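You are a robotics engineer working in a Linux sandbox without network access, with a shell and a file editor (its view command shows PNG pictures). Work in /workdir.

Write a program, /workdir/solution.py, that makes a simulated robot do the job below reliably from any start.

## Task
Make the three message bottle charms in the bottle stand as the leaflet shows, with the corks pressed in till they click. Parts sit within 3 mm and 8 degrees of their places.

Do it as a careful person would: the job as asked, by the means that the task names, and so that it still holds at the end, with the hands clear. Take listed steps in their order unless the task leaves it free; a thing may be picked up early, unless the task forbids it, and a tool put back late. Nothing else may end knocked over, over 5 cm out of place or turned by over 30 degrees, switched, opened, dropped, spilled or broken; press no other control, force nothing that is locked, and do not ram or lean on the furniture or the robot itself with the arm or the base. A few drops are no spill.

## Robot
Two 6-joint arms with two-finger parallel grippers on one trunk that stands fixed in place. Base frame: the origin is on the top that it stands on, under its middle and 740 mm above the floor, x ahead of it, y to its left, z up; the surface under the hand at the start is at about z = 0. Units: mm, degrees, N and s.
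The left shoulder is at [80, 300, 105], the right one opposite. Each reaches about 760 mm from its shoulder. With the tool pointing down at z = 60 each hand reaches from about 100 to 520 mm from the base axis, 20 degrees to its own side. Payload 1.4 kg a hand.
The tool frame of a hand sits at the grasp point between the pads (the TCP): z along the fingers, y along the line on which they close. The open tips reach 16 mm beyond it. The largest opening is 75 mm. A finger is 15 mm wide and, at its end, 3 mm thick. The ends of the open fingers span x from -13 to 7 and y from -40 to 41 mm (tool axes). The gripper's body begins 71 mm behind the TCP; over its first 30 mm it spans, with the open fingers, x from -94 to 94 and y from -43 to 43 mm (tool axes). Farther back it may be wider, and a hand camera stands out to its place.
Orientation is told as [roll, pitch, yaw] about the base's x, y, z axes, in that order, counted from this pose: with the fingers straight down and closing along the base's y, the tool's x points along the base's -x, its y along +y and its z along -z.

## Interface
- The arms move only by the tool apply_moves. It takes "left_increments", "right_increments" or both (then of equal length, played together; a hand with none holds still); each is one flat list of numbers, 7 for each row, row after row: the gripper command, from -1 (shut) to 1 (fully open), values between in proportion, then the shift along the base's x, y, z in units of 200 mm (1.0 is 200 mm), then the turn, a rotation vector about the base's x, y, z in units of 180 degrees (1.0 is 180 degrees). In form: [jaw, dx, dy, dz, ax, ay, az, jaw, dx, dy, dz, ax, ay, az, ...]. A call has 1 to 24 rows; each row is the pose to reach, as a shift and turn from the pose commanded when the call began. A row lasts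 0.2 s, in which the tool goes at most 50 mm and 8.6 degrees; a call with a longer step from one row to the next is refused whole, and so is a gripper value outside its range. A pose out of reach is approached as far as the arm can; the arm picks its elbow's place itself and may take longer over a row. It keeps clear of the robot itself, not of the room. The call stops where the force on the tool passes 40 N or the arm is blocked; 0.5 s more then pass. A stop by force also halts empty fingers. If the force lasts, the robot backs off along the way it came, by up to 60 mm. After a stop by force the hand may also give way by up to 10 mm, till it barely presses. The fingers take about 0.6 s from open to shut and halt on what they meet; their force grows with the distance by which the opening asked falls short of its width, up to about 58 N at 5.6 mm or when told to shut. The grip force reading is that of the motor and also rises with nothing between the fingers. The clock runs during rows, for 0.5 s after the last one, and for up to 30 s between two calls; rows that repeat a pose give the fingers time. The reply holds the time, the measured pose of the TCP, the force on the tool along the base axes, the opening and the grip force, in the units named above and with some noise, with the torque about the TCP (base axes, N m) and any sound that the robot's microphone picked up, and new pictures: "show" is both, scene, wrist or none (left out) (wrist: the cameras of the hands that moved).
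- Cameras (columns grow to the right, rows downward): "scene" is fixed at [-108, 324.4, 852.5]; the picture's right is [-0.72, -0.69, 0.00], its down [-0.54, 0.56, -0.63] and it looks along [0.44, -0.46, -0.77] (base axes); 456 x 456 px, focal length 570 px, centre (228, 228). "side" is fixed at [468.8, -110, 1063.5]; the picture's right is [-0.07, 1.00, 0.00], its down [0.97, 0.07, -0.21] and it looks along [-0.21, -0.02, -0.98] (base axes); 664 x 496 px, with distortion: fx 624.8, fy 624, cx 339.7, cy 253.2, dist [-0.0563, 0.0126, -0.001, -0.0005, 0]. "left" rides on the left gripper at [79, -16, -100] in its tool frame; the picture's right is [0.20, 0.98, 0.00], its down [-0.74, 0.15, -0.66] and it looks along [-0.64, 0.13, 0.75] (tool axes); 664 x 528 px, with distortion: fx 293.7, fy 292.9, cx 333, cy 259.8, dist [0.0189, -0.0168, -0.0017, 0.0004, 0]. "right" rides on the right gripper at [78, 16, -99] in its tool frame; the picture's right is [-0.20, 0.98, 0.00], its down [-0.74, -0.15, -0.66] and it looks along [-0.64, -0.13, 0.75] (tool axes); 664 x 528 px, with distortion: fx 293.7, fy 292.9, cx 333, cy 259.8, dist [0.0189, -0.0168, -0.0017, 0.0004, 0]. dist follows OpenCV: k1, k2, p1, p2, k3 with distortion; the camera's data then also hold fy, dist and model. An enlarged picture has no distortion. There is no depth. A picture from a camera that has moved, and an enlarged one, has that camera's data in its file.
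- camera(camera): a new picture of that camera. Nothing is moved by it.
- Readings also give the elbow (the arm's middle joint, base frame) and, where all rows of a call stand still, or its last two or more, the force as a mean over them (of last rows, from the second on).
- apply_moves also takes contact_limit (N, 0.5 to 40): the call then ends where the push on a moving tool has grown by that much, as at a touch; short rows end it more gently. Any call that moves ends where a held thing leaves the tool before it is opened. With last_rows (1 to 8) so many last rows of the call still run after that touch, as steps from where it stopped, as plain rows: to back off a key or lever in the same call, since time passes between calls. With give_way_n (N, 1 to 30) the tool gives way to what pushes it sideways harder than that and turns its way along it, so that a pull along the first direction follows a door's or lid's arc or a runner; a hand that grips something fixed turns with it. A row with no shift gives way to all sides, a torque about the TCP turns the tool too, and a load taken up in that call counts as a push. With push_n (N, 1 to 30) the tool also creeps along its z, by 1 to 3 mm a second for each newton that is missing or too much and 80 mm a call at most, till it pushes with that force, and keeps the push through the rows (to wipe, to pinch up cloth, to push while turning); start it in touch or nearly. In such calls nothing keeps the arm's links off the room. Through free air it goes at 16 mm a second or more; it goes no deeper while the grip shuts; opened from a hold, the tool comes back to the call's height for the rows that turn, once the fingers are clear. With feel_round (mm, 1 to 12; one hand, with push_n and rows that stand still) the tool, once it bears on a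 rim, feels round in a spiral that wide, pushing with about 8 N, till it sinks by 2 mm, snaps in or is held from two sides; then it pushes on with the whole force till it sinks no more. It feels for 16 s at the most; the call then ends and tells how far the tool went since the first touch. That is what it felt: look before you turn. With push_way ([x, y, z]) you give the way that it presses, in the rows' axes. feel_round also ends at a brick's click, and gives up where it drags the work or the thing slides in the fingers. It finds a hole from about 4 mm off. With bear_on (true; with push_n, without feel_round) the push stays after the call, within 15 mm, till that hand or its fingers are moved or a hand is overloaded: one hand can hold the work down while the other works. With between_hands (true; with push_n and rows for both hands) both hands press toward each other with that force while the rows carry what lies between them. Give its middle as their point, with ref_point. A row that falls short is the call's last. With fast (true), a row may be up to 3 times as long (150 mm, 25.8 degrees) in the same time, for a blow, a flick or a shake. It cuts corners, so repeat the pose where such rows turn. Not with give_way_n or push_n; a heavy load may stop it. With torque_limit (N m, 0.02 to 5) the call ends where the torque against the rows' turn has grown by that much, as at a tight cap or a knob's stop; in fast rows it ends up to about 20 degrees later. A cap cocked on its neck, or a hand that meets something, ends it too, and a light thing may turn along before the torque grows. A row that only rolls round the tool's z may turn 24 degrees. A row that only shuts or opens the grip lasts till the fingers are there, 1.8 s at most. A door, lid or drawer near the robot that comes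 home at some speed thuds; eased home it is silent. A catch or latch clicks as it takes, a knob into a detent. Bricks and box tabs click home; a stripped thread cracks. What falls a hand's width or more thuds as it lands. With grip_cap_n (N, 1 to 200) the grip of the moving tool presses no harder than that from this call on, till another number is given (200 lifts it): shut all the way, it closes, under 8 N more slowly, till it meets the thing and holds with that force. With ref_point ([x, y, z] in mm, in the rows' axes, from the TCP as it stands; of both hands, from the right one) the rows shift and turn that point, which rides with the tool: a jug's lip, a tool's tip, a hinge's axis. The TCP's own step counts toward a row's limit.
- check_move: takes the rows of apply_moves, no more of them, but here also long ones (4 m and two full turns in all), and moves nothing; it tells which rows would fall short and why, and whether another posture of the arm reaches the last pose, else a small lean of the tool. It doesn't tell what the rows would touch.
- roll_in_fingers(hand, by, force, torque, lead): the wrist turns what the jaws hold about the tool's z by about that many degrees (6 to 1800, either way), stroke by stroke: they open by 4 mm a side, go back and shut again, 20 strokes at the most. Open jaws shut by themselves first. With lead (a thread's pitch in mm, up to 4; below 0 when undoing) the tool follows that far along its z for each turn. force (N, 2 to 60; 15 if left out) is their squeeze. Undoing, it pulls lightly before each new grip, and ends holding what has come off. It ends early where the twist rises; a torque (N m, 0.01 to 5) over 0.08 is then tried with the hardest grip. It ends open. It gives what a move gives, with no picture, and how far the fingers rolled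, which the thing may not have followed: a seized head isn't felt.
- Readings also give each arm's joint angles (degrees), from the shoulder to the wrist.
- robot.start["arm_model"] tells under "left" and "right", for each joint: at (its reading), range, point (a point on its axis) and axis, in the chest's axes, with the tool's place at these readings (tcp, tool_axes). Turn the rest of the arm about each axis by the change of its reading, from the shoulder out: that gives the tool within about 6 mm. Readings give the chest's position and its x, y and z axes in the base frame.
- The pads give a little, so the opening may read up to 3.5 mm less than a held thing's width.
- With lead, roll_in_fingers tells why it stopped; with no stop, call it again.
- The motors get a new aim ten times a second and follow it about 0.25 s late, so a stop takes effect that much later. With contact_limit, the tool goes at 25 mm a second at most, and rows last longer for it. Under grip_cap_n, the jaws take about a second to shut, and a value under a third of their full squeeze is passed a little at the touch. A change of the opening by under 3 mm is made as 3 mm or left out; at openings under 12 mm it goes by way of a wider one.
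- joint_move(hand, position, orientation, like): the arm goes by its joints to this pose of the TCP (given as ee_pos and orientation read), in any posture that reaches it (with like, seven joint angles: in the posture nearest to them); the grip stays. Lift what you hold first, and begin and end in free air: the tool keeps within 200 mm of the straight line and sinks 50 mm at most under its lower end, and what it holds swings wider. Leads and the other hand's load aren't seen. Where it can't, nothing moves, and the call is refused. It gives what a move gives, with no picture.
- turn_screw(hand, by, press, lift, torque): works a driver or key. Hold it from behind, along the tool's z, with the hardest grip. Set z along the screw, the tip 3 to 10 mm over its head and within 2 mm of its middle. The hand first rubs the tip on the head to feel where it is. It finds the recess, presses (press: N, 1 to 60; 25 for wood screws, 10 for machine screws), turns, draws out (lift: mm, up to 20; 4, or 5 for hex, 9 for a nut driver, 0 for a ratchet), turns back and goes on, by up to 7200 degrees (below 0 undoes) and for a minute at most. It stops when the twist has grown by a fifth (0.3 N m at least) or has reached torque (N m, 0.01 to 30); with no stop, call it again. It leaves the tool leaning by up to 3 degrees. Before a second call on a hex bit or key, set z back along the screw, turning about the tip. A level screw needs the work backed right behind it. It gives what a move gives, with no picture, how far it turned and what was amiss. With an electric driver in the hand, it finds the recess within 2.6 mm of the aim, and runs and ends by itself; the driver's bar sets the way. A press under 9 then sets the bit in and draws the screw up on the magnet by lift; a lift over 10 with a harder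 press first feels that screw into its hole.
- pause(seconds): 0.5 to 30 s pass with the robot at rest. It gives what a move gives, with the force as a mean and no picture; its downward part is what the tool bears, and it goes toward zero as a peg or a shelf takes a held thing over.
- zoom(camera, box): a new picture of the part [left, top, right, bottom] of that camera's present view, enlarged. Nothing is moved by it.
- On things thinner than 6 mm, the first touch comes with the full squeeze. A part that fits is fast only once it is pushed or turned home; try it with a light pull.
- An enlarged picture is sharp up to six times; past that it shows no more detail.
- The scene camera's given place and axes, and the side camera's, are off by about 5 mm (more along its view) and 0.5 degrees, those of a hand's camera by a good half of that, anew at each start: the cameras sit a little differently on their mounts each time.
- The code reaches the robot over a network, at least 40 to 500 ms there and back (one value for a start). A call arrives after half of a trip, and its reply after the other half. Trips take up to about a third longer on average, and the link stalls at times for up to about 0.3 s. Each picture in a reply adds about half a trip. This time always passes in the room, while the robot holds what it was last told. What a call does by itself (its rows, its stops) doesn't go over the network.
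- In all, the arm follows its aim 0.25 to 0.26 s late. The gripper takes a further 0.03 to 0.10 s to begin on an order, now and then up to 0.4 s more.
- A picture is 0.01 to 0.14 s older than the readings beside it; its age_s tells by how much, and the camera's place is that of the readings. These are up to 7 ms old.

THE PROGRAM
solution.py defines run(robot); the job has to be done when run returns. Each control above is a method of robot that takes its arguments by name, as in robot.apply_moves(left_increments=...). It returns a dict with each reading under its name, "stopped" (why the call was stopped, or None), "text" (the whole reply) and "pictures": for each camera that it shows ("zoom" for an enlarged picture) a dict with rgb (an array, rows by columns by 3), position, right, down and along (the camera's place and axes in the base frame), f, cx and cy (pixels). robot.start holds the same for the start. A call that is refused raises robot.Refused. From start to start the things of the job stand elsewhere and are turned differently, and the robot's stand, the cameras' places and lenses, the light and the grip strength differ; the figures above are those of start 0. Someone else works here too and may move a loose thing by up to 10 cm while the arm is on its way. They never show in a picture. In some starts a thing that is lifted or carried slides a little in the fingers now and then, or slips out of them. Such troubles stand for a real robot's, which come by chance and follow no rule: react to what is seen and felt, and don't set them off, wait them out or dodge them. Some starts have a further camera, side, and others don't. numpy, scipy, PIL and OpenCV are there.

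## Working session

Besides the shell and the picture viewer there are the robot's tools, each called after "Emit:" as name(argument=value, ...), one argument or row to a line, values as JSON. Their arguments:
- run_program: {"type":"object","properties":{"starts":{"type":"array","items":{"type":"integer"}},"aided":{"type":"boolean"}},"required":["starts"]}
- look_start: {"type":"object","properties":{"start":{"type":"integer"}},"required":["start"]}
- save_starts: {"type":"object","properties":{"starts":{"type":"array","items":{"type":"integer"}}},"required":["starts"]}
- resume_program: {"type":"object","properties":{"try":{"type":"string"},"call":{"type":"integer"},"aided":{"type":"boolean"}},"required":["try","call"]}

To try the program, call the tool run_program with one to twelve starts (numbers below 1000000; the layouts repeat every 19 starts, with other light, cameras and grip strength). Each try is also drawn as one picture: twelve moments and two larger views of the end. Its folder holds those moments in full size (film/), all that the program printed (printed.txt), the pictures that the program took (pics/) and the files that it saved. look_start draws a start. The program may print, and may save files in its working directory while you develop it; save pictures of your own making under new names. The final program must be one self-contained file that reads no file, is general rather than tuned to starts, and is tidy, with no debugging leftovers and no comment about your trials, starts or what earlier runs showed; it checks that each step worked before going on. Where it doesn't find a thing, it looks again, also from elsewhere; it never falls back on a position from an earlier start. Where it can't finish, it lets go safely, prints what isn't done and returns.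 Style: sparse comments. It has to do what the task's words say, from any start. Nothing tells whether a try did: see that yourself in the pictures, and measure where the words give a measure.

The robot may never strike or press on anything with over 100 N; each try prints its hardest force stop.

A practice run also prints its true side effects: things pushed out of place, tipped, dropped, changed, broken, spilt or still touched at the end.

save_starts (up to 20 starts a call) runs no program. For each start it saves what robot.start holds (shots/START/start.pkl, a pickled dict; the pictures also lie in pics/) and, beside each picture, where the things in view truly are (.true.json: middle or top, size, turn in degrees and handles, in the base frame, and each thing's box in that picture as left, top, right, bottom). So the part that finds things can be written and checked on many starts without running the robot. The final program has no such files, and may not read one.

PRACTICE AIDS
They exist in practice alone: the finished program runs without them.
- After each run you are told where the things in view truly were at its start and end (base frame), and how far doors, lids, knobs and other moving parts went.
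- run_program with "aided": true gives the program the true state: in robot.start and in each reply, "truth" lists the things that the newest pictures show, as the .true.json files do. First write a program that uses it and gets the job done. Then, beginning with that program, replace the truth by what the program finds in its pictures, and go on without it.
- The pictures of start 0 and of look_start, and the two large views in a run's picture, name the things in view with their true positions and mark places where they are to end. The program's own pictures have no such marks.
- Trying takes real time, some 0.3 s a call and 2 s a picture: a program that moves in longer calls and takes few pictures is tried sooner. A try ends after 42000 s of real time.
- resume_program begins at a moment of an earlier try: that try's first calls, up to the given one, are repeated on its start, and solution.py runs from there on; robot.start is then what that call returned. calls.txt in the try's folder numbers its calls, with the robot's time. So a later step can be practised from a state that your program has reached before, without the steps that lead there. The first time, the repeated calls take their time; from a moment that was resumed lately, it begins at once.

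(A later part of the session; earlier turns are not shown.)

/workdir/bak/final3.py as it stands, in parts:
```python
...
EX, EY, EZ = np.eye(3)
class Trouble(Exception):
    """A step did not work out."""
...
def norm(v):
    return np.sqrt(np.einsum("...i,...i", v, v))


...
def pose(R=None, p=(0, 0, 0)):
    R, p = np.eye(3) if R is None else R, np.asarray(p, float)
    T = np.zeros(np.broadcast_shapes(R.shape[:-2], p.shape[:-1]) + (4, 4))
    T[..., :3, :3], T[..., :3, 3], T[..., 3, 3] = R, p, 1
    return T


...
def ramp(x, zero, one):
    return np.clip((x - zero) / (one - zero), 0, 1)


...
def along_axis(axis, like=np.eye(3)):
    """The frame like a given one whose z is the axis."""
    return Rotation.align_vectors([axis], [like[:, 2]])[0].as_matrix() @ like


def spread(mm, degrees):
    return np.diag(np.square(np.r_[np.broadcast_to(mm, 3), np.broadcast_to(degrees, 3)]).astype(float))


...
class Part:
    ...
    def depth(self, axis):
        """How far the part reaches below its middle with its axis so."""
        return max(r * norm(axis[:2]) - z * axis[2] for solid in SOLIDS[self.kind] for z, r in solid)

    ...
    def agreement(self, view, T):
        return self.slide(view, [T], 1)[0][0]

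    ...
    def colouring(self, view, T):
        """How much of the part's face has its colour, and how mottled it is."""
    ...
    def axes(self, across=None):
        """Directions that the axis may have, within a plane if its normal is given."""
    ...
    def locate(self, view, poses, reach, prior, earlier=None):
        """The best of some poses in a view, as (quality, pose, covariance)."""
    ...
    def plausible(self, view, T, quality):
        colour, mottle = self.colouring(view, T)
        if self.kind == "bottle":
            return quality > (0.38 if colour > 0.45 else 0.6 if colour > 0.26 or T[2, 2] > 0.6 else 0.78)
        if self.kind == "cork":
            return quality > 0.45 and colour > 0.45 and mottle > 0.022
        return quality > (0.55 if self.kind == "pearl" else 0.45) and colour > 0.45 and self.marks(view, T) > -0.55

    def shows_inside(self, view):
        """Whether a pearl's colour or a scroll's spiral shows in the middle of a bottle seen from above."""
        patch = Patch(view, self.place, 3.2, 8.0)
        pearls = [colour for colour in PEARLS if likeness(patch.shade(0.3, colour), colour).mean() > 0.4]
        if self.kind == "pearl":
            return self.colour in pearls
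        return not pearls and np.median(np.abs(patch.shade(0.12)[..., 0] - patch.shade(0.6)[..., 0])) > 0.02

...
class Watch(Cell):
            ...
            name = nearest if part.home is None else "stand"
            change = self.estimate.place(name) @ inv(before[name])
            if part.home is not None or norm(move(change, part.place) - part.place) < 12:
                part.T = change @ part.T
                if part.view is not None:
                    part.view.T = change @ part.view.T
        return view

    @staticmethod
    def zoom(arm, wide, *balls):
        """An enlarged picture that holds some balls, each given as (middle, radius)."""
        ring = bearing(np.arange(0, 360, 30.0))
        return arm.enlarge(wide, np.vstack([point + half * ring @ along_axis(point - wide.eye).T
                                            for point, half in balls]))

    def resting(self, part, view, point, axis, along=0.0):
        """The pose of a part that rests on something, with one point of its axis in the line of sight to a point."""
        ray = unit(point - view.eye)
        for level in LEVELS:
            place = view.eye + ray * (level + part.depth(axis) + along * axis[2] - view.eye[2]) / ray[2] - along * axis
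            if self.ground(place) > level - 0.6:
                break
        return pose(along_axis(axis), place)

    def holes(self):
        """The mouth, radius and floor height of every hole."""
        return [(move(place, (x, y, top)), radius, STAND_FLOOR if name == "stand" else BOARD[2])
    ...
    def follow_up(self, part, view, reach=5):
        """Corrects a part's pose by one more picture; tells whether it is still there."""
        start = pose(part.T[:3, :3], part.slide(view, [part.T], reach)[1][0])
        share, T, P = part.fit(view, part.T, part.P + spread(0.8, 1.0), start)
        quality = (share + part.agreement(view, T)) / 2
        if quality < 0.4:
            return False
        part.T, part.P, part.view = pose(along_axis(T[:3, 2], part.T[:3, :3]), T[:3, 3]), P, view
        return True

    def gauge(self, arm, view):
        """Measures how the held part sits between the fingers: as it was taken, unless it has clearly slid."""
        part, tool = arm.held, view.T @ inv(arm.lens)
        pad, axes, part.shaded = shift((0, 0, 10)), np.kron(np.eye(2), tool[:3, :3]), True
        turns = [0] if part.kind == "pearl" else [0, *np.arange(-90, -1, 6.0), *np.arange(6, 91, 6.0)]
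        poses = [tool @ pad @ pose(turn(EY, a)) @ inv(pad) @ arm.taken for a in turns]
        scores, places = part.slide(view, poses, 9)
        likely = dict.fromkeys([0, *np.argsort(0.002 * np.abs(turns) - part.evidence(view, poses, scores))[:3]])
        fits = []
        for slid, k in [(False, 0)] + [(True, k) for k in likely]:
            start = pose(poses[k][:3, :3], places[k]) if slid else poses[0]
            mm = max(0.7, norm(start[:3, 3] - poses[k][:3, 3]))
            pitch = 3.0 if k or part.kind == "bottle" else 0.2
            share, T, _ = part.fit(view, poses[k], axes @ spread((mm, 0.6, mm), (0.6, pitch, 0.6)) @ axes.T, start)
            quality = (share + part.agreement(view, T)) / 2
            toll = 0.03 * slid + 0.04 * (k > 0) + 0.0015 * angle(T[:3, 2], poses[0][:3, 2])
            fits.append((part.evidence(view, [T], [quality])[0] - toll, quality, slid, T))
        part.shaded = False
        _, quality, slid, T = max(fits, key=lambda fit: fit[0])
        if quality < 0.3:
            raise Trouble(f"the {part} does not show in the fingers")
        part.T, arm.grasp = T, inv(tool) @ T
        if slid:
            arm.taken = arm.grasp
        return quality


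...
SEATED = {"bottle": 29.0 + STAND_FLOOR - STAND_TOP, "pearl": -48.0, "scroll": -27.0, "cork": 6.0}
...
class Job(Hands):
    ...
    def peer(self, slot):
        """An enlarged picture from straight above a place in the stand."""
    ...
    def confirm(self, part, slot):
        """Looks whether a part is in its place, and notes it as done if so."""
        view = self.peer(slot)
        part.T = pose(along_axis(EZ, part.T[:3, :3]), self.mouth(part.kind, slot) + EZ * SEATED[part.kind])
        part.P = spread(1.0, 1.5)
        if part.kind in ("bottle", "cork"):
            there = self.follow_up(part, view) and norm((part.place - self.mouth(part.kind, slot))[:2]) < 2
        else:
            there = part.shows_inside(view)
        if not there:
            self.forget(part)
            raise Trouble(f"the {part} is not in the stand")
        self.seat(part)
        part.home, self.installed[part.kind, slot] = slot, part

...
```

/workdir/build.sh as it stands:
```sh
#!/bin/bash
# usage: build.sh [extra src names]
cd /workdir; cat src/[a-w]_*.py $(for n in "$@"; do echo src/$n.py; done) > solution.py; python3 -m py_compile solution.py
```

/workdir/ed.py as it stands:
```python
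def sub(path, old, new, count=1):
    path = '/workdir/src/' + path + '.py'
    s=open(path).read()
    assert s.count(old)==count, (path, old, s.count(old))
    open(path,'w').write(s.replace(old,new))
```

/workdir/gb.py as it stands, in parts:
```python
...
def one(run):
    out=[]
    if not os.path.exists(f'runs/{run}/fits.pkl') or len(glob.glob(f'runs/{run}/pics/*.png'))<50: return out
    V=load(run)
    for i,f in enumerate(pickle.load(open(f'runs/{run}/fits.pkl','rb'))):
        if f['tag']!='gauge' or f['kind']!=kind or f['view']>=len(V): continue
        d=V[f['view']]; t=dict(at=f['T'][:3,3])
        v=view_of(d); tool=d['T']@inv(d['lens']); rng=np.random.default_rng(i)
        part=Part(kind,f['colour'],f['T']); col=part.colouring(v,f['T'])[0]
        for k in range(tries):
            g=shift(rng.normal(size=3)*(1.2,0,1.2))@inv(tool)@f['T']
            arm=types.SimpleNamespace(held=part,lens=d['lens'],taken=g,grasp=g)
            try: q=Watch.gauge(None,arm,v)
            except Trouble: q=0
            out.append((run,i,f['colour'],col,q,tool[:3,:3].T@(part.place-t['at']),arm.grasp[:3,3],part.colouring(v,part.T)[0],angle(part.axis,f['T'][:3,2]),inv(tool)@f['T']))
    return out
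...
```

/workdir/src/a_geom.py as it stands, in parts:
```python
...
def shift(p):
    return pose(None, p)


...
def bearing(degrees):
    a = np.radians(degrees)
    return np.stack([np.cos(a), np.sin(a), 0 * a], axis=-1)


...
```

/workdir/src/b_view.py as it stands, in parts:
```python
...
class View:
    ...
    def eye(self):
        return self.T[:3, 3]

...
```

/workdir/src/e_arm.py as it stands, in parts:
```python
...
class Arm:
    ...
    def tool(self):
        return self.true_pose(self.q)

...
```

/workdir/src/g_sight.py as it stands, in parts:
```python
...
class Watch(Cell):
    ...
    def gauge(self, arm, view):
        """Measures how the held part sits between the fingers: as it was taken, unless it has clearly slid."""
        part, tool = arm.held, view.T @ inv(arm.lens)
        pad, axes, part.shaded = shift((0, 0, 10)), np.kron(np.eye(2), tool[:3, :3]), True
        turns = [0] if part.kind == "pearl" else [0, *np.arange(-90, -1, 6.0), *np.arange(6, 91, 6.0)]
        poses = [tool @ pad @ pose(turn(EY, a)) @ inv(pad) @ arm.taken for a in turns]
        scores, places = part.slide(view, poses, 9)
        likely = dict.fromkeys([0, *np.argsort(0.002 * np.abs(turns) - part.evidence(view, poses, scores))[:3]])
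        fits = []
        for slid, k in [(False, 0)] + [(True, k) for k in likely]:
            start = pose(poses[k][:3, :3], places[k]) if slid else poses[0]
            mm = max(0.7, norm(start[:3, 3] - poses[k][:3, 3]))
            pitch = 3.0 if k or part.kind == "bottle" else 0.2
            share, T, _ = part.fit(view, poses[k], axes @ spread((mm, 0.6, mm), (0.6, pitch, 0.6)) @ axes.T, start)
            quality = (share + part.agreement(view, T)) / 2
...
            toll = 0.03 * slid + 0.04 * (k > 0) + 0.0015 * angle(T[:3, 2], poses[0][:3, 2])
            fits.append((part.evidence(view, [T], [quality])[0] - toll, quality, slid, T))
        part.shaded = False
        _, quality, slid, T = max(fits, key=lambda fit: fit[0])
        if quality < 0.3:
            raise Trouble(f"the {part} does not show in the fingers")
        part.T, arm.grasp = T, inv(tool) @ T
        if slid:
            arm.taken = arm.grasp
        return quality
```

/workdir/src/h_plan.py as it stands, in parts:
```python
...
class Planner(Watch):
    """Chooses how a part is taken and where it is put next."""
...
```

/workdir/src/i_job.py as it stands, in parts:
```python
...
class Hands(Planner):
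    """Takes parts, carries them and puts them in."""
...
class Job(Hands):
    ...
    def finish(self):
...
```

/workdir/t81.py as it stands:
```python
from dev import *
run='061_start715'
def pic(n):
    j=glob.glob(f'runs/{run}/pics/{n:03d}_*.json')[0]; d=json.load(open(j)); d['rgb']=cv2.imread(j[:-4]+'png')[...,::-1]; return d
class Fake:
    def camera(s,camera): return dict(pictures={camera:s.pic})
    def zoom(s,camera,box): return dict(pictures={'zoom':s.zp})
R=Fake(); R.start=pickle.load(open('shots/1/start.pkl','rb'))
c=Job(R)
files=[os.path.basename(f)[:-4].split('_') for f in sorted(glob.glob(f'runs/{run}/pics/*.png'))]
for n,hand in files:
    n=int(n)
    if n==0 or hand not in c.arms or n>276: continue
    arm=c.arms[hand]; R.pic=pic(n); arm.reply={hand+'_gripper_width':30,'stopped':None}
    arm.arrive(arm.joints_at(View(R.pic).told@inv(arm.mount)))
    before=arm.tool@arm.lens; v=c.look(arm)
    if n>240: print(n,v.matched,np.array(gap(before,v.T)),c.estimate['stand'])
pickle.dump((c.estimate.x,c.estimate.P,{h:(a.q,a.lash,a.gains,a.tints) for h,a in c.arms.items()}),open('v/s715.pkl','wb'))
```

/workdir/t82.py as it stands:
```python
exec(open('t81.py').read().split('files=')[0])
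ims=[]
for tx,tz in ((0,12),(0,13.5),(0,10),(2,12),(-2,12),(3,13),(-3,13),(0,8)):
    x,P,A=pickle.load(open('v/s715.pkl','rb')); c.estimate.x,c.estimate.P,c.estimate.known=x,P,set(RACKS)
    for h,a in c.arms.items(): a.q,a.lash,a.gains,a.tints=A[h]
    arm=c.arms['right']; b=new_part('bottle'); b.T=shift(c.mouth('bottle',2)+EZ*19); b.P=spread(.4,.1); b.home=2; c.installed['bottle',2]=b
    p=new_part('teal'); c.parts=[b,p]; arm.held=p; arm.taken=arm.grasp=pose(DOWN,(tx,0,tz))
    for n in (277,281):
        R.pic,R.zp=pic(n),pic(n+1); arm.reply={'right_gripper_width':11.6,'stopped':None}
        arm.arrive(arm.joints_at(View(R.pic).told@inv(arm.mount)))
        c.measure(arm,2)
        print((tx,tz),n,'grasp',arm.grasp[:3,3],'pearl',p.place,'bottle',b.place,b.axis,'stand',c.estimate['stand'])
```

```bash
cd /workdir && diff <(cat src/[a-w]_*.py) bak/final3.py && echo same && python3 - <<'F'
from ed import sub
sub('g_sight','''            quality = (share + part.agreement(view, T)) / 2
            toll = 0.03 * slid''','''            quality = (share + part.agreement(view, T)) / 2
            if part.kind == "pearl":
                # A bottle's mouth behind the fingers is just as round.
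                quality *= ramp(part.colouring(view, T)[0], 0.1, 0.4)
            toll = 0.03 * slid''')
sub('g_sight','''    def gauge(self, arm, view):''','''    @staticmethod
    def on_rim(part, view, mouth):
        """Tells whether a part shows on the rim round a mouth, and then notes its pose."""
        poses = [pose(along_axis(axis), mouth + EZ * part.depth(axis)) for axis in part.axes()]
        quality, T, P = part.locate(view, poses, 12, spread(4, 8))
        if not part.plausible(view, T, quality):
            return False
        part.T, part.P, part.view = T, P, view
        return True

    def gauge(self, arm, view):''')
sub('i_job','''        view = self.peer(slot)
        part.T = pose(along_axis(EZ, part.T[:3, :3]), self.mouth(part.kind, slot) + EZ * SEATED[part.kind])
        part.P = spread(1.0, 1.5)
        if part.kind in ("bottle", "cork"):
            there = self.follow_up(part, view) and norm((part.place - self.mouth(part.kind, slot))[:2]) < 2
        else:
            there = part.shows_inside(view)
''','''        view = self.peer(slot)
        mouth = self.mouth(part.kind, slot)
        part.T, part.P = pose(along_axis(EZ, part.T[:3, :3]), mouth + EZ * SEATED[part.kind]), spread(1.0, 1.5)
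        if part.kind in ("bottle", "cork"):
            there = self.follow_up(part, view) and norm((part.place - mouth)[:2]) < 2
        else:
            there = part.shows_inside(view)
            if not there and self.on_rim(part, view, mouth):
                raise Trouble(f"the {part} has caught on the bottle's rim")
''')
F
python3 t82.py | cut -c1-90; python3 gb.py "038* 041* 055* 056* 057* 065*" pearl 8 | tail -30
```

```text
same
(0, 12) 277 grasp [ 0.85  0.43 12.69] pearl [ 311.66 -258.51  116.21] bottle [ 311.33 -256
(0, 12) 281 grasp [ 0.18  0.08 14.06] pearl [ 312.21 -256.91   87.73] bottle [ 311.51 -256
(0, 13.5) 277 grasp [ 0.32  0.17 13.81] pearl [ 312.23 -258.63  115.08] bottle [ 311.33 -2
(0, 13.5) 281 grasp [-0.07  0.11 14.42] pearl [ 312.44 -256.82   87.37] bottle [ 311.51 -2
(0, 10) 277 grasp [ 1.65  0.41 11.25] pearl [ 310.9  -258.72  117.65] bottle [ 311.33 -256
(0, 10) 281 grasp [ 0.51  0.17 13.58] pearl [ 311.86 -256.91   88.21] bottle [ 311.51 -256
(2, 12) 277 grasp [ 1.63  0.36 11.89] pearl [ 310.93 -258.76  117.01] bottle [ 311.33 -256
(2, 12) 281 grasp [ 1.62  0.29 11.9 ] pearl [ 310.76 -257.07   89.89] bottle [ 311.51 -256
(-2, 12) 277 grasp [ 0.08  0.2  13.48] pearl [ 312.46 -258.54  115.41] bottle [ 311.33 -25
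(-2, 12) 281 grasp [-0.43  0.01 14.96] pearl [ 312.81 -256.82   86.82] bottle [ 311.51 -25
(3, 13) 277 grasp [ 1.55  0.28 12.15] pearl [ 311.02 -258.82  116.75] bottle [ 311.33 -256
(3, 13) 281 grasp [ 1.52  0.25 12.14] pearl [ 310.87 -257.08   89.65] bottle [ 311.51 -256
(-3, 13) 277 grasp [-0.83 -0.05 15.57] pearl [ 313.39 -258.56  113.32] bottle [ 311.33 -25
(-3, 13) 281 grasp [-0.89  0.01 15.59] pearl [ 313.26 -256.71   86.2 ] bottle [ 311.51 -25
(0, 8) 277 grasp [2.53 0.51 9.91] pearl [ 310.03 -258.83  119.  ] bottle [ 311.33 -256.98 
(0, 8) 281 grasp [ 0.58  0.18 13.49] pearl [ 311.79 -256.91   88.3 ] bottle [ 311.51 -256.
1776 rms [0.66 0.16 0.91] >3: 6 >5: 3 lost 20
pink colour pct [0.67 0.68 0.78 0.86]
teal colour pct [0.01 0.01 0.7  0.76]
yellow colour pct [0.79 0.81 0.85 0.88]
038_start203 60 pink q0.53 err [ 5.4 -1.9 -4.3] at [ 5.5 -2.   9. ] col 0.89/0.91 turn 0
038_start203 60 pink q0.55 err [ 5.4 -1.8 -4.7] at [ 5.6 -2.   8.6] col 0.90/0.91 turn 0
038_start203 62 pink q0.56 err [ 5.9 -1.2 -2.5] at [ 6.3 -1.7 11. ] col 0.64/0.89 turn 0
056_start601 49 yellow q0.00 err [-0.7 -0.2  1.1] at [ 3.6 -0.3 16.1] col 0.89/0.88 turn 0
056_start601 55 teal q0.00 err [ 0.2 -0.1 -0.1] at [ 2.7 -0.3 13.7] col 0.76/0.76 turn 0
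056_start606 49 yellow q0.00 err [-0.8 -0.2  1.1] at [ 3.1 -0.3 13.8] col 0.89/0.89 turn 0
056_start610 55 yellow q0.00 err [ 0.1 -0.  -0.1] at [ 2.2 -0.4 13.7] col 0.89/0.89 turn 0
056_start610 61 teal q0.00 err [0. 0. 0.] at [ 3.9  0.9 22. ] col 0.01/0.01 turn 0
056_start610 61 teal q0.00 err [0. 0. 0.] at [ 3.2  0.9 21.5] col 0.01/0.01 turn 0
056_start610 61 teal q0.00 err [0. 0. 0.] at [ 5.6  0.9 20.1] col 0.01/0.01 turn 0
056_start610 61 teal q0.00 err [0. 0. 0.] at [ 7.9  0.9 20.1] col 0.01/0.01 turn 0
056_start610 61 teal q0.00 err [0. 0. 0.] at [ 6.   0.9 22.7] col 0.01/0.01 turn 0
056_start610 61 teal q0.00 err [0. 0. 0.] at [ 5.5  0.9 20.9] col 0.01/0.01 turn 0
056_start610 61 teal q0.00 err [0. 0. 0.] at [ 3.9  0.9 21.3] col 0.01/0.01 turn 0
056_start610 61 teal q0.00 err [0. 0. 0.] at [ 3.1  0.9 19.8] col 0.01/0.01 turn 0
057_start620 58 teal q0.00 err [0. 0. 0.] at [ 5.6  0.9 18. ] col 0.01/0.01 turn 0
057_start620 58 teal q0.00 err [0. 0. 0.] at [ 4.6  0.9 20.3] col 0.01/0.01 turn 0
057_start620 58 teal q0.00 err [0. 0. 0.] at [ 7.1  0.9 20. ] col 0.01/0.01 turn 0
057_start620 58 teal q0.00 err [0. 0. 0.] at [ 5.9  0.9 20.2] col 0.01/0.01 turn 0
057_start620 58 teal q0.00 err [0. 0. 0.] at [ 5.3  0.9 20.4] col 0.01/0.01 turn 0
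057_start620 58 teal q0.00 err [0. 0. 0.] at [ 5.9  0.9 20.7] col 0.01/0.01 turn 0
057_start620 58 teal q0.00 err [0. 0. 0.] at [ 6.6  0.9 20.1] col 0.01/0.01 turn 0
057_start620 58 teal q0.00 err [0. 0. 0.] at [ 6.3  0.9 18.8] col 0.01/0.01 turn 0
```

```bash
cd /workdir && sed -i 's/(1.2,0,1.2)/np.array([1,0,1])*float(os.environ.get("S",1.2))/' gb.py && sed -i "s/if f\['tag'\]!='gauge' or f\['kind'\]!=kind or f\['view'\]>=len(V): continue/if f['tag']!='gauge' or f['kind']!=kind or f['view']>=len(V) or (run,i) in (('056_start610',61),('057_start620',58)): continue/" gb.py && cp src/g_sight.py v/g_keep.py && echo A && S=2 python3 gb.py "038* 041* 055* 056* 057* 065*" pearl 6 | head -1 && python3 - <<'F'
from ed import sub
sub('g_sight','''pad, axes, part.shaded = shift((0, 0, 10)), np.kron(np.eye(2), tool[:3, :3]), True''','''pad, axes, part.shaded = shift((0, 0, 10)), np.kron(np.eye(2), tool[:3, :3]), part.kind != "pearl"''')
sub('g_sight','''        fits = []
        for slid, k''','''        fits, part.shaded = [], True
        for slid, k''')
F
echo B; S=2 python3 gb.py "038* 041* 055* 056* 057* 065*" pearl 6 | head -30; echo B1.2;  python3 gb.py "038* 041* 055* 056* 057* 065*" pearl 6 | head -30
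```

```text
A
1320 rms [1.12 0.24 1.48] >3: 148 >5: 11 lost 20
B
1320 rms [1.01 0.21 1.44] >3: 133 >5: 2 lost 0
pink colour pct [0.67 0.68 0.78 0.86]
teal colour pct [0.52 0.55 0.71 0.76]
yellow colour pct [0.79 0.81 0.85 0.88]
038_start119 59 teal q0.69 err [-2.5 -0.3  3.5] at [-2.2 -0.8 14.9] col 0.75/0.73 turn 0
038_start131 39 pink q0.76 err [-2.6 -0.5  3.8] at [-2.1 -1.2 18.8] col 0.79/0.77 turn 0
038_start184 68 teal q0.69 err [ 2.4  0.5 -3.4] at [2.6 0.8 7.3] col 0.76/0.79 turn 0
038_start203 60 pink q0.52 err [3.8 1.2 2.1] at [ 3.9  1.1 15.4] col 0.85/0.91 turn 0
038_start203 60 pink q0.54 err [3.4 1.2 2.8] at [ 3.5  1.1 16.2] col 0.85/0.91 turn 0
038_start203 60 pink q0.44 err [2.1 0.  3.9] at [ 2.3 -0.1 17.3] col 0.87/0.91 turn 0
038_start203 68 yellow q0.66 err [ 2.4  0.3 -3.3] at [-0.3  0.4  8.4] col 0.85/0.88 turn 0
038_start222 69 teal q0.68 err [-2.4 -0.2  3.3] at [-2.4 -0.2 16.1] col 0.77/0.75 turn 0
056_start602 68 teal q0.70 err [ 2.3  0.5 -3.4] at [2.1 0.6 9.8] col 0.71/0.73 turn 0
056_start609 80 pink q0.78 err [-3.2 -0.9  4.3] at [-3.2 -2.5 16.4] col 0.73/0.68 turn 0
056_start609 86 yellow q0.74 err [ 3.3  0.4 -4.6] at [ 3.8 -1.   8.2] col 0.81/0.83 turn 0
056_start610 59 teal q0.68 err [-2.5 -0.5  3.4] at [-4.7 -0.8 15.8] col 0.81/0.79 turn 0
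056_start611 39 pink q0.70 err [-2.7 -0.6  3.7] at [-3.4 -0.6 14.6] col 0.86/0.83 turn 0
057_start612 59 pink q0.72 err [-2.5 -0.6  3.4] at [-3.4 -0.7 16.7] col 0.91/0.87 turn 0
057_start613 59 teal q0.71 err [-2.5 -0.4  3.5] at [-3.3 -0.8 20. ] col 0.72/0.70 turn 0
057_start614 39 pink q0.73 err [-2.7 -0.5  3.7] at [-2.2 -0.6 15.2] col 0.83/0.80 turn 0
057_start616 39 pink q0.71 err [-2.5 -0.7  3.8] at [-1.1 -1.1 15.4] col 0.88/0.86 turn 0
057_start617 39 pink q0.73 err [-2.7 -0.4  3.7] at [-1.5  0.  14.9] col 0.88/0.86 turn 0
057_start618 59 yellow q0.65 err [-2.4 -0.5  3.5] at [-1.8 -0.8 16.5] col 0.89/0.87 turn 0
057_start619 39 pink q0.86 err [-2.4 -0.4  3.9] at [ 3.7 -0.2 20.8] col 0.94/0.91 turn 0
057_start621 68 teal q0.65 err [ 2.2  0.2 -3.6] at [ 2.4 -0.2  8.2] col 0.79/0.81 turn 0
B1.2
1320 rms [0.62 0.14 0.89] >3: 3 >5: 1 lost 0
pink colour pct [0.67 0.68 0.78 0.86]
teal colour pct [0.52 0.55 0.71 0.76]
yellow colour pct [0.79 0.81 0.85 0.88]
038_start203 60 pink q0.56 err [2.4 1.2 4.3] at [ 2.6  1.  17.6] col 0.85/0.91 turn 0
```

```bash
cd /workdir && python3 - <<'F'
from ed import sub
sub('g_sight','''pad, axes, part.shaded = shift((0, 0, 10)), np.kron(np.eye(2), tool[:3, :3]), part.kind != "pearl"
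''','''pad, axes = shift((0, 0, 10)), np.kron(np.eye(2), tool[:3, :3])
        # A pearl is told by its colour from a bottle's mouth behind it, which is just as round.
        part.shaded = part.kind != "pearl"
''')
sub('g_sight','''                # A bottle's mouth behind the fingers is just as round.
''','')
F
sed -n '/def on_rim/,$p' src/g_sight.py; cat > src/x_rim.py <<'F'

_run = run
def run(robot):
    rng = np.random.default_rng(int(abs(robot.start['right_ee_pos'][1]) * 10))
    todo = {('pearl', int(rng.integers(3))), ('scroll', int(rng.integers(3)))}
    _insert, _in_stand = Hands.insert, Planner.in_stand
    def in_stand(self, part, grasp, slot, measured=False):
        t = _in_stand(self, part, grasp, slot, measured)
        if t is None or not measured or DEV.get('off') is None: return t
        poses = t.poses.copy(); poses[:, :3, 3] = self.mouth(part.kind, slot) + DEV['off'] + EZ * (part.depth(EZ) + 0.1)
        return t._replace(poses=poses)
    def insert(self, arm, slot):
        if (arm.held.kind, slot) in todo:
            todo.remove((arm.held.kind, slot)); DEV['off'] = bearing(rng.uniform(0, 360)) * (9.25 if arm.held.kind == 'pearl' else 8.5); say('RIM', arm.held, slot, DEV['off']); print('RIM', arm.held, slot)
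        try: _insert(self, arm, slot)
        finally: DEV['off'] = None
    Hands.insert, Planner.in_stand = insert, in_stand
    try: _run(Spy(robot))
    finally: say('END'); finish()
F
./build.sh x_dev x_rim
```

```text
    def on_rim(part, view, mouth):
        """Tells whether a part shows on the rim round a mouth, and then notes its pose."""
        poses = [pose(along_axis(axis), mouth + EZ * part.depth(axis)) for axis in part.axes()]
        quality, T, P = part.locate(view, poses, 12, spread(4, 8))
        if not part.plausible(view, T, quality):
            return False
        part.T, part.P, part.view = T, P, view
        return True

    def gauge(self, arm, view):
        """Measures how the held part sits between the fingers: as it was taken, unless it has clearly slid."""
        part, tool = arm.held, view.T @ inv(arm.lens)
        pad, axes = shift((0, 0, 10)), np.kron(np.eye(2), tool[:3, :3])
        # A pearl is told by its colour from a bottle's mouth behind it, which is just as round.
        part.shaded = part.kind != "pearl"
        turns = [0] if part.kind == "pearl" else [0, *np.arange(-90, -1, 6.0), *np.arange(6, 91, 6.0)]
        poses = [tool @ pad @ pose(turn(EY, a)) @ inv(pad) @ arm.taken for a in turns]
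        scores, places = part.slide(view, poses, 9)
        likely = dict.fromkeys([0, *np.argsort(0.002 * np.abs(turns) - part.evidence(view, poses, scores))[:3]])
        fits, part.shaded = [], True
        for slid, k in [(False, 0)] + [(True, k) for k in likely]:
            start = pose(poses[k][:3, :3], places[k]) if slid else poses[0]
            mm = max(0.7, norm(start[:3, 3] - poses[k][:3, 3]))
            pitch = 3.0 if k or part.kind == "bottle" else 0.2
            share, T, _ = part.fit(view, poses[k], axes @ spread((mm, 0.6, mm), (0.6, pitch, 0.6)) @ axes.T, start)
            quality = (share + part.agreement(view, T)) / 2
            if part.kind == "pearl":
                quality *= ramp(part.colouring(view, T)[0], 0.1, 0.4)
            toll = 0.03 * slid + 0.04 * (k > 0) + 0.0015 * angle(T[:3, 2], poses[0][:3, 2])
            fits.append((part.evidence(view, [T], [quality])[0] - toll, quality, slid, T))
        part.shaded = False
        _, quality, slid, T = max(fits, key=lambda fit: fit[0])
        if quality < 0.3:
            raise Trouble(f"the {part} does not show in the fingers")
        part.T, arm.grasp = T, inv(tool) @ T
        if slid:
            arm.taken = arm.grasp
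        return quality
```

Emit:
run_program(
  starts=[715,700,701,702,703,704],
  aided=true,
)

```text
start 715: the program ran to its end; ended at 1177 s after 797 calls; force stops 0; side effects: none; picture: runs/066_start715/film.png
truly, at the start (base frame, mm): charm bottle middle [522.0, 102.0, 10.0], turned 86.0 degrees; pink glass pearl middle [352.0, -471.0, 15.0], turned -132.0 degrees; blue paper scroll middle [331.0, -385.0, 23.0], turned 23.0 degrees; charm bottle middle [433.0, -44.0, 37.0], turned -27.0 degrees; yellow glass pearl middle [493.0, -501.0, 7.0], turned -91.0 degrees; green paper scroll middle [337.0, -347.0, 23.0], turned -164.0 degrees; charm bottle middle [325.0, -50.0, 37.0], turned -59.0 degrees; teal glass pearl middle [418.0, -553.0, 15.0], turned 109.0 degrees; red paper scroll middle [435.0, -473.0, 23.0], turned -140.0 degrees; cork stopper middle [418.0, 179.0, 18.0], turned -114.0 degrees; cork stopper middle [355.0, 144.0, 18.0], turned -53.0 degrees; cork stopper middle [462.0, 77.0, 18.0], turned -99.0 degrees; floral fabric middle [387.0, 330.0, 24.0], its own corners [[320.0, 420.0, 5.0], [261.0, 324.0, 0.0], [400.0, 241.0, 26.0], [510.0, 243.0, 1.0]], 23% lying open; black glass pearl middle [299.0, -419.0, 18.0], turned -91.0 degrees; scroll board middle [348.0, -444.0, 9.0], turned -91.0 degrees; purple paper scroll middle [408.0, -470.0, 23.0], turned -91.0 degrees
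truly, at the end (base frame, mm): charm bottle middle [317.0, -253.0, 41.0], turned 46.0 degrees; pink glass pearl middle [318.0, -141.0, 22.0], turned -50.0 degrees; blue paper scroll middle [316.0, -140.0, 43.0], turned 96.0 degrees; charm bottle middle [317.0, -197.0, 41.0], turned -46.0 degrees; yellow glass pearl middle [311.0, -237.0, 29.0], turned -35.0 degrees; green paper scroll middle [353.0, -350.0, 14.0], turned -94.0 degrees; charm bottle middle [317.0, -140.0, 41.0], turned -75.0 degrees; red paper scroll middle [316.0, -252.0, 43.0], turned -136.0 degrees; cork stopper middle [317.0, -140.0, 76.0], turned 92.0 degrees; cork stopper middle [317.0, -253.0, 76.0], turned 90.0 degrees; cork stopper middle [240.0, -183.0, 14.0], turned 78.0 degrees; bottle stand middle [317.0, -197.0, 11.0], turned -90.0 degrees; floral fabric middle [387.0, 330.0, 24.0], its own corners [[320.0, 420.0, 5.0], [261.0, 324.0, 0.0], [400.0, 241.0, 26.0], [510.0, 243.0, 1.0]], 23% lying open; scroll board middle [341.0, -445.0, 9.0], turned -91.0 degrees; black glass pearl middle [372.0, -461.0, 15.0], turned -102.0 degrees
RIM yellow pearl 1
T235 install pearl 1 the yellow pearl is not in the stand
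T281 install pearl 1 the right arm was stopped: stopped in row 3 (right hand): the held thing left the tool; the commanded pose is now the measured one
T342 install pearl 1 the fingers missed the yellow pearl
T356 install pearl 1 the fingers missed the yellow pearl
T371 install pearl 1 the fingers missed the yellow pearl
T385 install pearl 1 the fingers missed the yellow pearl
Not done: the middle charm lacks its pearl, scroll, cork.

start 700: the program ran to its end; ended at 1490 s after 886 calls; force stops 0; side effects: none; picture: runs/066_start700/film.png
truly, at the start (base frame, mm): charm bottle middle [539.0, 150.0, 10.0], turned -89.0 degrees; pink glass pearl middle [354.0, -515.0, 15.0], turned 86.0 degrees; blue paper scroll middle [324.0, -487.0, 23.0], turned -176.0 degrees; charm bottle middle [328.0, -59.0, 37.0], turned 165.0 degrees; yellow glass pearl middle [454.0, -583.0, 7.0], turned -40.0 degrees; green paper scroll middle [346.0, -390.0, 23.0], turned -26.0 degrees; charm bottle middle [320.0, 192.0, 29.0], turned -21.0 degrees; teal glass pearl middle [433.0, -525.0, 15.0], turned -134.0 degrees; red paper scroll middle [467.0, -339.0, 23.0], turned 36.0 degrees; cork stopper middle [472.0, 77.0, 18.0], turned -1.0 degrees; cork stopper middle [539.0, 78.0, 10.0], turned -136.0 degrees; cork stopper middle [382.0, -10.0, 18.0], turned 129.0 degrees; floral fabric middle [387.0, 330.0, 24.0], its own corners [[320.0, 420.0, 5.0], [261.0, 324.0, 0.0], [400.0, 241.0, 26.0], [510.0, 243.0, 1.0]], 23% lying open; black glass pearl middle [293.0, -407.0, 18.0], turned -89.0 degrees; scroll board middle [343.0, -431.0, 9.0], turned -89.0 degrees; purple paper scroll middle [404.0, -455.0, 23.0], turned -89.0 degrees
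truly, at the end (base frame, mm): charm bottle middle [317.0, -253.0, 41.0], turned -83.0 degrees; blue paper scroll middle [312.0, -135.0, 85.0], turned -84.0 degrees; charm bottle middle [317.0, -141.0, 41.0], turned 159.0 degrees; green paper scroll middle [317.0, -196.0, 43.0], turned 7.0 degrees; charm bottle middle [317.0, -197.0, 41.0], turned -57.0 degrees; red paper scroll middle [317.0, -252.0, 43.0], turned 52.0 degrees; cork stopper middle [317.0, -253.0, 76.0], turned 93.0 degrees; cork stopper middle [539.0, 78.0, 10.0], turned -136.0 degrees; cork stopper middle [317.0, -197.0, 76.0], turned 87.0 degrees; bottle stand middle [317.0, -197.0, 11.0], turned -90.0 degrees; floral fabric middle [387.0, 330.0, 24.0], its own corners [[320.0, 420.0, 5.0], [261.0, 324.0, 0.0], [400.0, 241.0, 26.0], [510.0, 243.0, 1.0]], 23% lying open; scroll board middle [343.0, -430.0, 9.0], turned -89.0 degrees
RIM pink pearl 0
T204 install pearl 0 the pink pearl is not in the stand
RIM blue scroll 0
T330 install scroll 0 the blue scroll is not in the stand
T461 install scroll 0 the blue scroll is not in the stand
T529 install scroll 0 the blue scroll is not in the stand
T600 install scroll 0 the blue scroll is not in the stand
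T668 install scroll 0 the blue scroll is not in the stand
Not done: the left charm lacks its scroll, cork.

start 701: the program ran to its end; ended at 992 s after 731 calls; force stops 0; side effects: none; picture: runs/066_start701/film.png
truly, at the start (base frame, mm): charm bottle middle [500.0, -47.0, 10.0], turned 90.0 degrees; pink glass pearl middle [449.0, -587.0, 7.0], turned 3.0 degrees; blue paper scroll middle [478.0, -372.0, 23.0], turned 0.0 degrees; charm bottle middle [456.0, -15.0, 37.0], turned 95.0 degrees; yellow glass pearl middle [466.0, -548.0, 15.0], turned -68.0 degrees; green paper scroll middle [386.0, -621.0, 15.0], turned 116.0 degrees; charm bottle middle [455.0, 70.0, 37.0], turned -106.0 degrees; teal glass pearl middle [367.0, -351.0, 15.0], turned -58.0 degrees; red paper scroll middle [496.0, -477.0, 15.0], turned 129.0 degrees; cork stopper middle [350.0, 33.0, 18.0], turned 39.0 degrees; cork stopper middle [414.0, -74.0, 18.0], turned -145.0 degrees; cork stopper middle [335.0, -62.0, 18.0], turned 96.0 degrees; floral fabric middle [387.0, 330.0, 24.0], its own corners [[320.0, 420.0, 5.0], [261.0, 324.0, 0.0], [400.0, 241.0, 26.0], [510.0, 243.0, 1.0]], 23% lying open; black glass pearl middle [307.0, -427.0, 18.0], turned -90.0 degrees; scroll board middle [357.0, -452.0, 9.0], turned -90.0 degrees; purple paper scroll middle [417.0, -477.0, 23.0], turned -90.0 degrees
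truly, at the end (base frame, mm): charm bottle middle [317.0, -253.0, 41.0], turned 135.0 degrees; pink glass pearl middle [317.0, -142.0, 22.0], turned 111.0 degrees; blue paper scroll middle [318.0, -140.0, 43.0], turned 43.0 degrees; charm bottle middle [318.0, -141.0, 41.0], turned 89.0 degrees; yellow glass pearl middle [317.0, -197.0, 22.0], turned 11.0 degrees; green paper scroll middle [355.0, -233.0, 15.0], turned -165.0 degrees; charm bottle middle [317.0, -197.0, 41.0], turned -125.0 degrees; teal glass pearl middle [317.0, -252.0, 22.0], turned -1.0 degrees; red paper scroll middle [317.0, -253.0, 43.0], turned 159.0 degrees; cork stopper middle [317.0, -253.0, 76.0], turned 94.0 degrees; cork stopper middle [317.0, -197.0, 76.0], turned -88.0 degrees; cork stopper middle [318.0, -141.0, 76.0], turned -90.0 degrees; black glass pearl middle [307.0, -427.0, 18.0], turned -90.0 degrees; bottle stand middle [317.0, -197.0, 11.0], turned -90.0 degrees; floral fabric middle [387.0, 330.0, 24.0], its own corners [[320.0, 420.0, 5.0], [261.0, 324.0, 0.0], [400.0, 241.0, 26.0], [510.0, 243.0, 1.0]], 23% lying open
RIM teal pearl 2
RIM green scroll 1
T517 install cork 1 the cork does not stand in its bottle
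T649 install cork 1 the cork does not stand in its bottle

start 702: the program ran to its end; ended at 1581 s after 1057 calls; force stops 0; side effects: none; picture: runs/066_start702/film.png
truly, at the start (base frame, mm): charm bottle middle [335.0, -146.0, 10.0], turned 178.0 degrees; pink glass pearl middle [202.0, -394.0, 15.0], turned 117.0 degrees; blue paper scroll middle [393.0, -374.0, 15.0], turned 6.0 degrees; charm bottle middle [382.0, 102.0, 10.0], turned -100.0 degrees; yellow glass pearl middle [255.0, -569.0, 15.0], turned 38.0 degrees; green paper scroll middle [375.0, -635.0, 15.0], turned -71.0 degrees; charm bottle middle [274.0, -93.0, 37.0], turned 88.0 degrees; teal glass pearl middle [238.0, -637.0, 7.0], turned -66.0 degrees; red paper scroll middle [319.0, -636.0, 15.0], turned 142.0 degrees; cork stopper middle [235.0, -18.0, 18.0], turned 19.0 degrees; cork stopper middle [205.0, -96.0, 18.0], turned 90.0 degrees; cork stopper middle [359.0, 55.0, 11.0], turned 4.0 degrees; bottle charm leaflet middle [523.0, -307.0, 133.0], turned -92.0 degrees; floral fabric middle [287.0, 280.0, 24.0], its own corners [[220.0, 370.0, 5.0], [161.0, 274.0, 0.0], [300.0, 191.0, 26.0], [410.0, 193.0, 1.0]], 23% lying open; bottle stand middle [217.0, -247.0, 11.0], turned -90.0 degrees; purple paper scroll middle [317.0, -527.0, 23.0], turned -90.0 degrees
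truly, at the end (base frame, mm): charm bottle middle [217.0, -247.0, 41.0], turned 3.0 degrees; pink glass pearl middle [217.0, -191.0, 22.0], turned -136.0 degrees; blue paper scroll middle [218.0, -192.0, 43.0], turned 119.0 degrees; charm bottle middle [217.0, -303.0, 41.0], turned -90.0 degrees; yellow glass pearl middle [217.0, -246.0, 22.0], turned -140.0 degrees; green paper scroll middle [217.0, -247.0, 43.0], turned -25.0 degrees; charm bottle middle [218.0, -191.0, 41.0], turned 84.0 degrees; teal glass pearl middle [217.0, -302.0, 22.0], turned 9.0 degrees; red paper scroll middle [212.0, -309.0, 85.0], turned 179.0 degrees; cork stopper middle [217.0, -247.0, 76.0], turned -92.0 degrees; cork stopper middle [218.0, -191.0, 76.0], turned -90.0 degrees; cork stopper middle [359.0, 55.0, 11.0], turned 4.0 degrees; floral fabric middle [287.0, 280.0, 24.0], its own corners [[220.0, 370.0, 5.0], [161.0, 274.0, 0.0], [300.0, 191.0, 26.0], [410.0, 193.0, 1.0]], 23% lying open; bottle stand middle [217.0, -247.0, 11.0], turned -90.0 degrees; bottle charm leaflet middle [523.0, -307.0, 133.0], turned -92.0 degrees; black glass pearl middle [207.0, -477.0, 18.0], turned -90.0 degrees
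RIM yellow pearl 1
RIM red scroll 2
T380 install scroll 2 the red scroll is not in the stand
T462 install scroll 2 the red scroll is not in the stand
T605 install scroll 2 the red scroll is not in the stand
T676 install scroll 2 the red scroll is not in the stand
T755 install scroll 2 the red scroll is not in the stand
T912 install scroll 2 the red scroll is not in the stand
Not done: the right charm lacks its scroll, cork.

start 703: the program ran to its end; ended at 1576 s after 843 calls; force stops 0; side effects: vial scroll red on the floor; picture: runs/066_start703/film.png
truly, at the start (base frame, mm): charm bottle middle [416.0, 93.0, 37.0], turned -47.0 degrees; pink glass pearl middle [470.0, -383.0, 15.0], turned 142.0 degrees; blue paper scroll middle [360.0, -462.0, 23.0], turned -90.0 degrees; charm bottle middle [331.0, 181.0, 37.0], turned -79.0 degrees; yellow glass pearl middle [403.0, -343.0, 15.0], turned 149.0 degrees; green paper scroll middle [477.0, -412.0, 23.0], turned -156.0 degrees; charm bottle middle [331.0, 110.0, 37.0], turned 0.0 degrees; teal glass pearl middle [389.0, -444.0, 15.0], turned -115.0 degrees; red paper scroll middle [373.0, -517.0, 23.0], turned -116.0 degrees; cork stopper middle [321.0, -46.0, 18.0], turned 30.0 degrees; cork stopper middle [391.0, -34.0, 18.0], turned 21.0 degrees; cork stopper middle [410.0, 163.0, 18.0], turned 0.0 degrees; floral fabric middle [387.0, 330.0, 24.0], its own corners [[320.0, 420.0, 5.0], [261.0, 324.0, 0.0], [400.0, 241.0, 26.0], [510.0, 243.0, 1.0]], 23% lying open; black glass pearl middle [309.0, -438.0, 18.0], turned -90.0 degrees; scroll board middle [359.0, -462.0, 9.0], turned -90.0 degrees; purple paper scroll middle [419.0, -487.0, 23.0], turned -90.0 degrees
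truly, at the end (base frame, mm): charm bottle middle [317.0, -197.0, 41.0], turned -71.0 degrees; pink glass pearl middle [318.0, -140.0, 22.0], turned -112.0 degrees; blue paper scroll middle [308.0, -834.0, 6.0], turned -90.0 degrees; charm bottle middle [317.0, -253.0, 41.0], turned -132.0 degrees; yellow glass pearl middle [316.0, -198.0, 22.0], turned -62.0 degrees; green paper scroll middle [513.0, -406.0, 6.0], turned -46.0 degrees; charm bottle middle [317.0, -141.0, 41.0], turned -23.0 degrees; teal glass pearl middle [316.0, -253.0, 21.0], turned -127.0 degrees; red paper scroll middle [-174.0, -113.0, -734.0], turned -96.0 degrees; cork stopper middle [321.0, -46.0, 18.0], turned 30.0 degrees; cork stopper middle [391.0, -34.0, 18.0], turned 21.0 degrees; cork stopper middle [410.0, 163.0, 18.0], turned 0.0 degrees; bottle stand middle [317.0, -197.0, 11.0], turned -90.0 degrees; scroll board middle [364.0, -366.0, 48.0], turned -102.0 degrees; purple paper scroll middle [415.0, -408.0, 53.0], turned -91.0 degrees; bottle board middle [306.0, 68.0, 10.0], turned -94.0 degrees
RIM yellow pearl 1
T219 install pearl 1 the yellow pearl has caught on the bottle's rim
T260 install pearl 1 the fingers missed the yellow pearl
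T285 install pearl 1 the right arm was stopped: stopped in row 5 (right hand): the held thing left the tool; the commanded pose is now the measured one
T338 install pearl 1 the right arm was stopped: stopped in row 7 (right hand): the held thing left the tool; the commanded pose is now the measured one
T527 install scroll 0 no way to take the blue scroll
T530 install scroll 1 no way to take the green scroll

start 704: the program ran to its end; ended at 1518 s after 986 calls; force stops 0; side effects: none; picture: runs/066_start704/film.png
truly, at the start (base frame, mm): charm bottle middle [451.0, -36.0, 37.0], turned 164.0 degrees; pink glass pearl middle [363.0, -413.0, 15.0], turned -123.0 degrees; blue paper scroll middle [459.0, -435.0, 23.0], turned 66.0 degrees; charm bottle middle [326.0, 144.0, 37.0], turned 7.0 degrees; yellow glass pearl middle [349.0, -319.0, 7.0], turned 35.0 degrees; green paper scroll middle [388.0, -456.0, 23.0], turned -97.0 degrees; charm bottle middle [341.0, 29.0, 37.0], turned 99.0 degrees; teal glass pearl middle [389.0, -365.0, 15.0], turned -63.0 degrees; red paper scroll middle [467.0, -375.0, 23.0], turned 155.0 degrees; cork stopper middle [476.0, 215.0, 10.0], turned -91.0 degrees; cork stopper middle [404.0, 143.0, 18.0], turned -83.0 degrees; cork stopper middle [378.0, 66.0, 18.0], turned -178.0 degrees; floral fabric middle [387.0, 330.0, 23.0], its own corners [[320.0, 420.0, 5.0], [261.0, 324.0, 0.0], [400.0, 241.0, 26.0], [513.0, 247.0, 2.0]], 23% lying open; bottle stand middle [317.0, -197.0, 11.0], turned -90.0 degrees; black glass pearl middle [307.0, -427.0, 18.0], turned -90.0 degrees; scroll board middle [357.0, -452.0, 9.0], turned -90.0 degrees
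truly, at the end (base frame, mm): charm bottle middle [317.0, -141.0, 41.0], turned 167.0 degrees; blue paper scroll middle [323.0, -147.0, 85.0], turned 117.0 degrees; charm bottle middle [318.0, -253.0, 41.0], turned -50.0 degrees; charm bottle middle [317.0, -197.0, 41.0], turned 73.0 degrees; teal glass pearl middle [318.0, -254.0, 22.0], turned -95.0 degrees; red paper scroll middle [318.0, -252.0, 43.0], turned 158.0 degrees; cork stopper middle [476.0, 215.0, 10.0], turned -91.0 degrees; cork stopper middle [318.0, -253.0, 76.0], turned 89.0 degrees; cork stopper middle [317.0, -197.0, 76.0], turned -90.0 degrees; black glass pearl middle [307.0, -427.0, 18.0], turned -90.0 degrees; bottle stand middle [317.0, -197.0, 11.0], turned -90.0 degrees; floral fabric middle [387.0, 330.0, 23.0], its own corners [[320.0, 420.0, 5.0], [261.0, 324.0, 0.0], [400.0, 241.0, 26.0], [513.0, 247.0, 2.0]], 23% lying open; scroll board middle [357.0, -452.0, 9.0], turned -90.0 degrees
RIM teal pearl 2
T241 install pearl 2 the teal pearl has caught on the bottle's rim
RIM blue scroll 0
T299 install scroll 0 the blue scroll is not in the stand
T446 install scroll 0 the blue scroll is not in the stand
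T509 install scroll 0 the blue scroll is not in the stand
T592 install scroll 0 the blue scroll is not in the stand
T694 install scroll 0 the blue scroll is not in the stand
Not done: the left charm lacks its scroll, cork.
```

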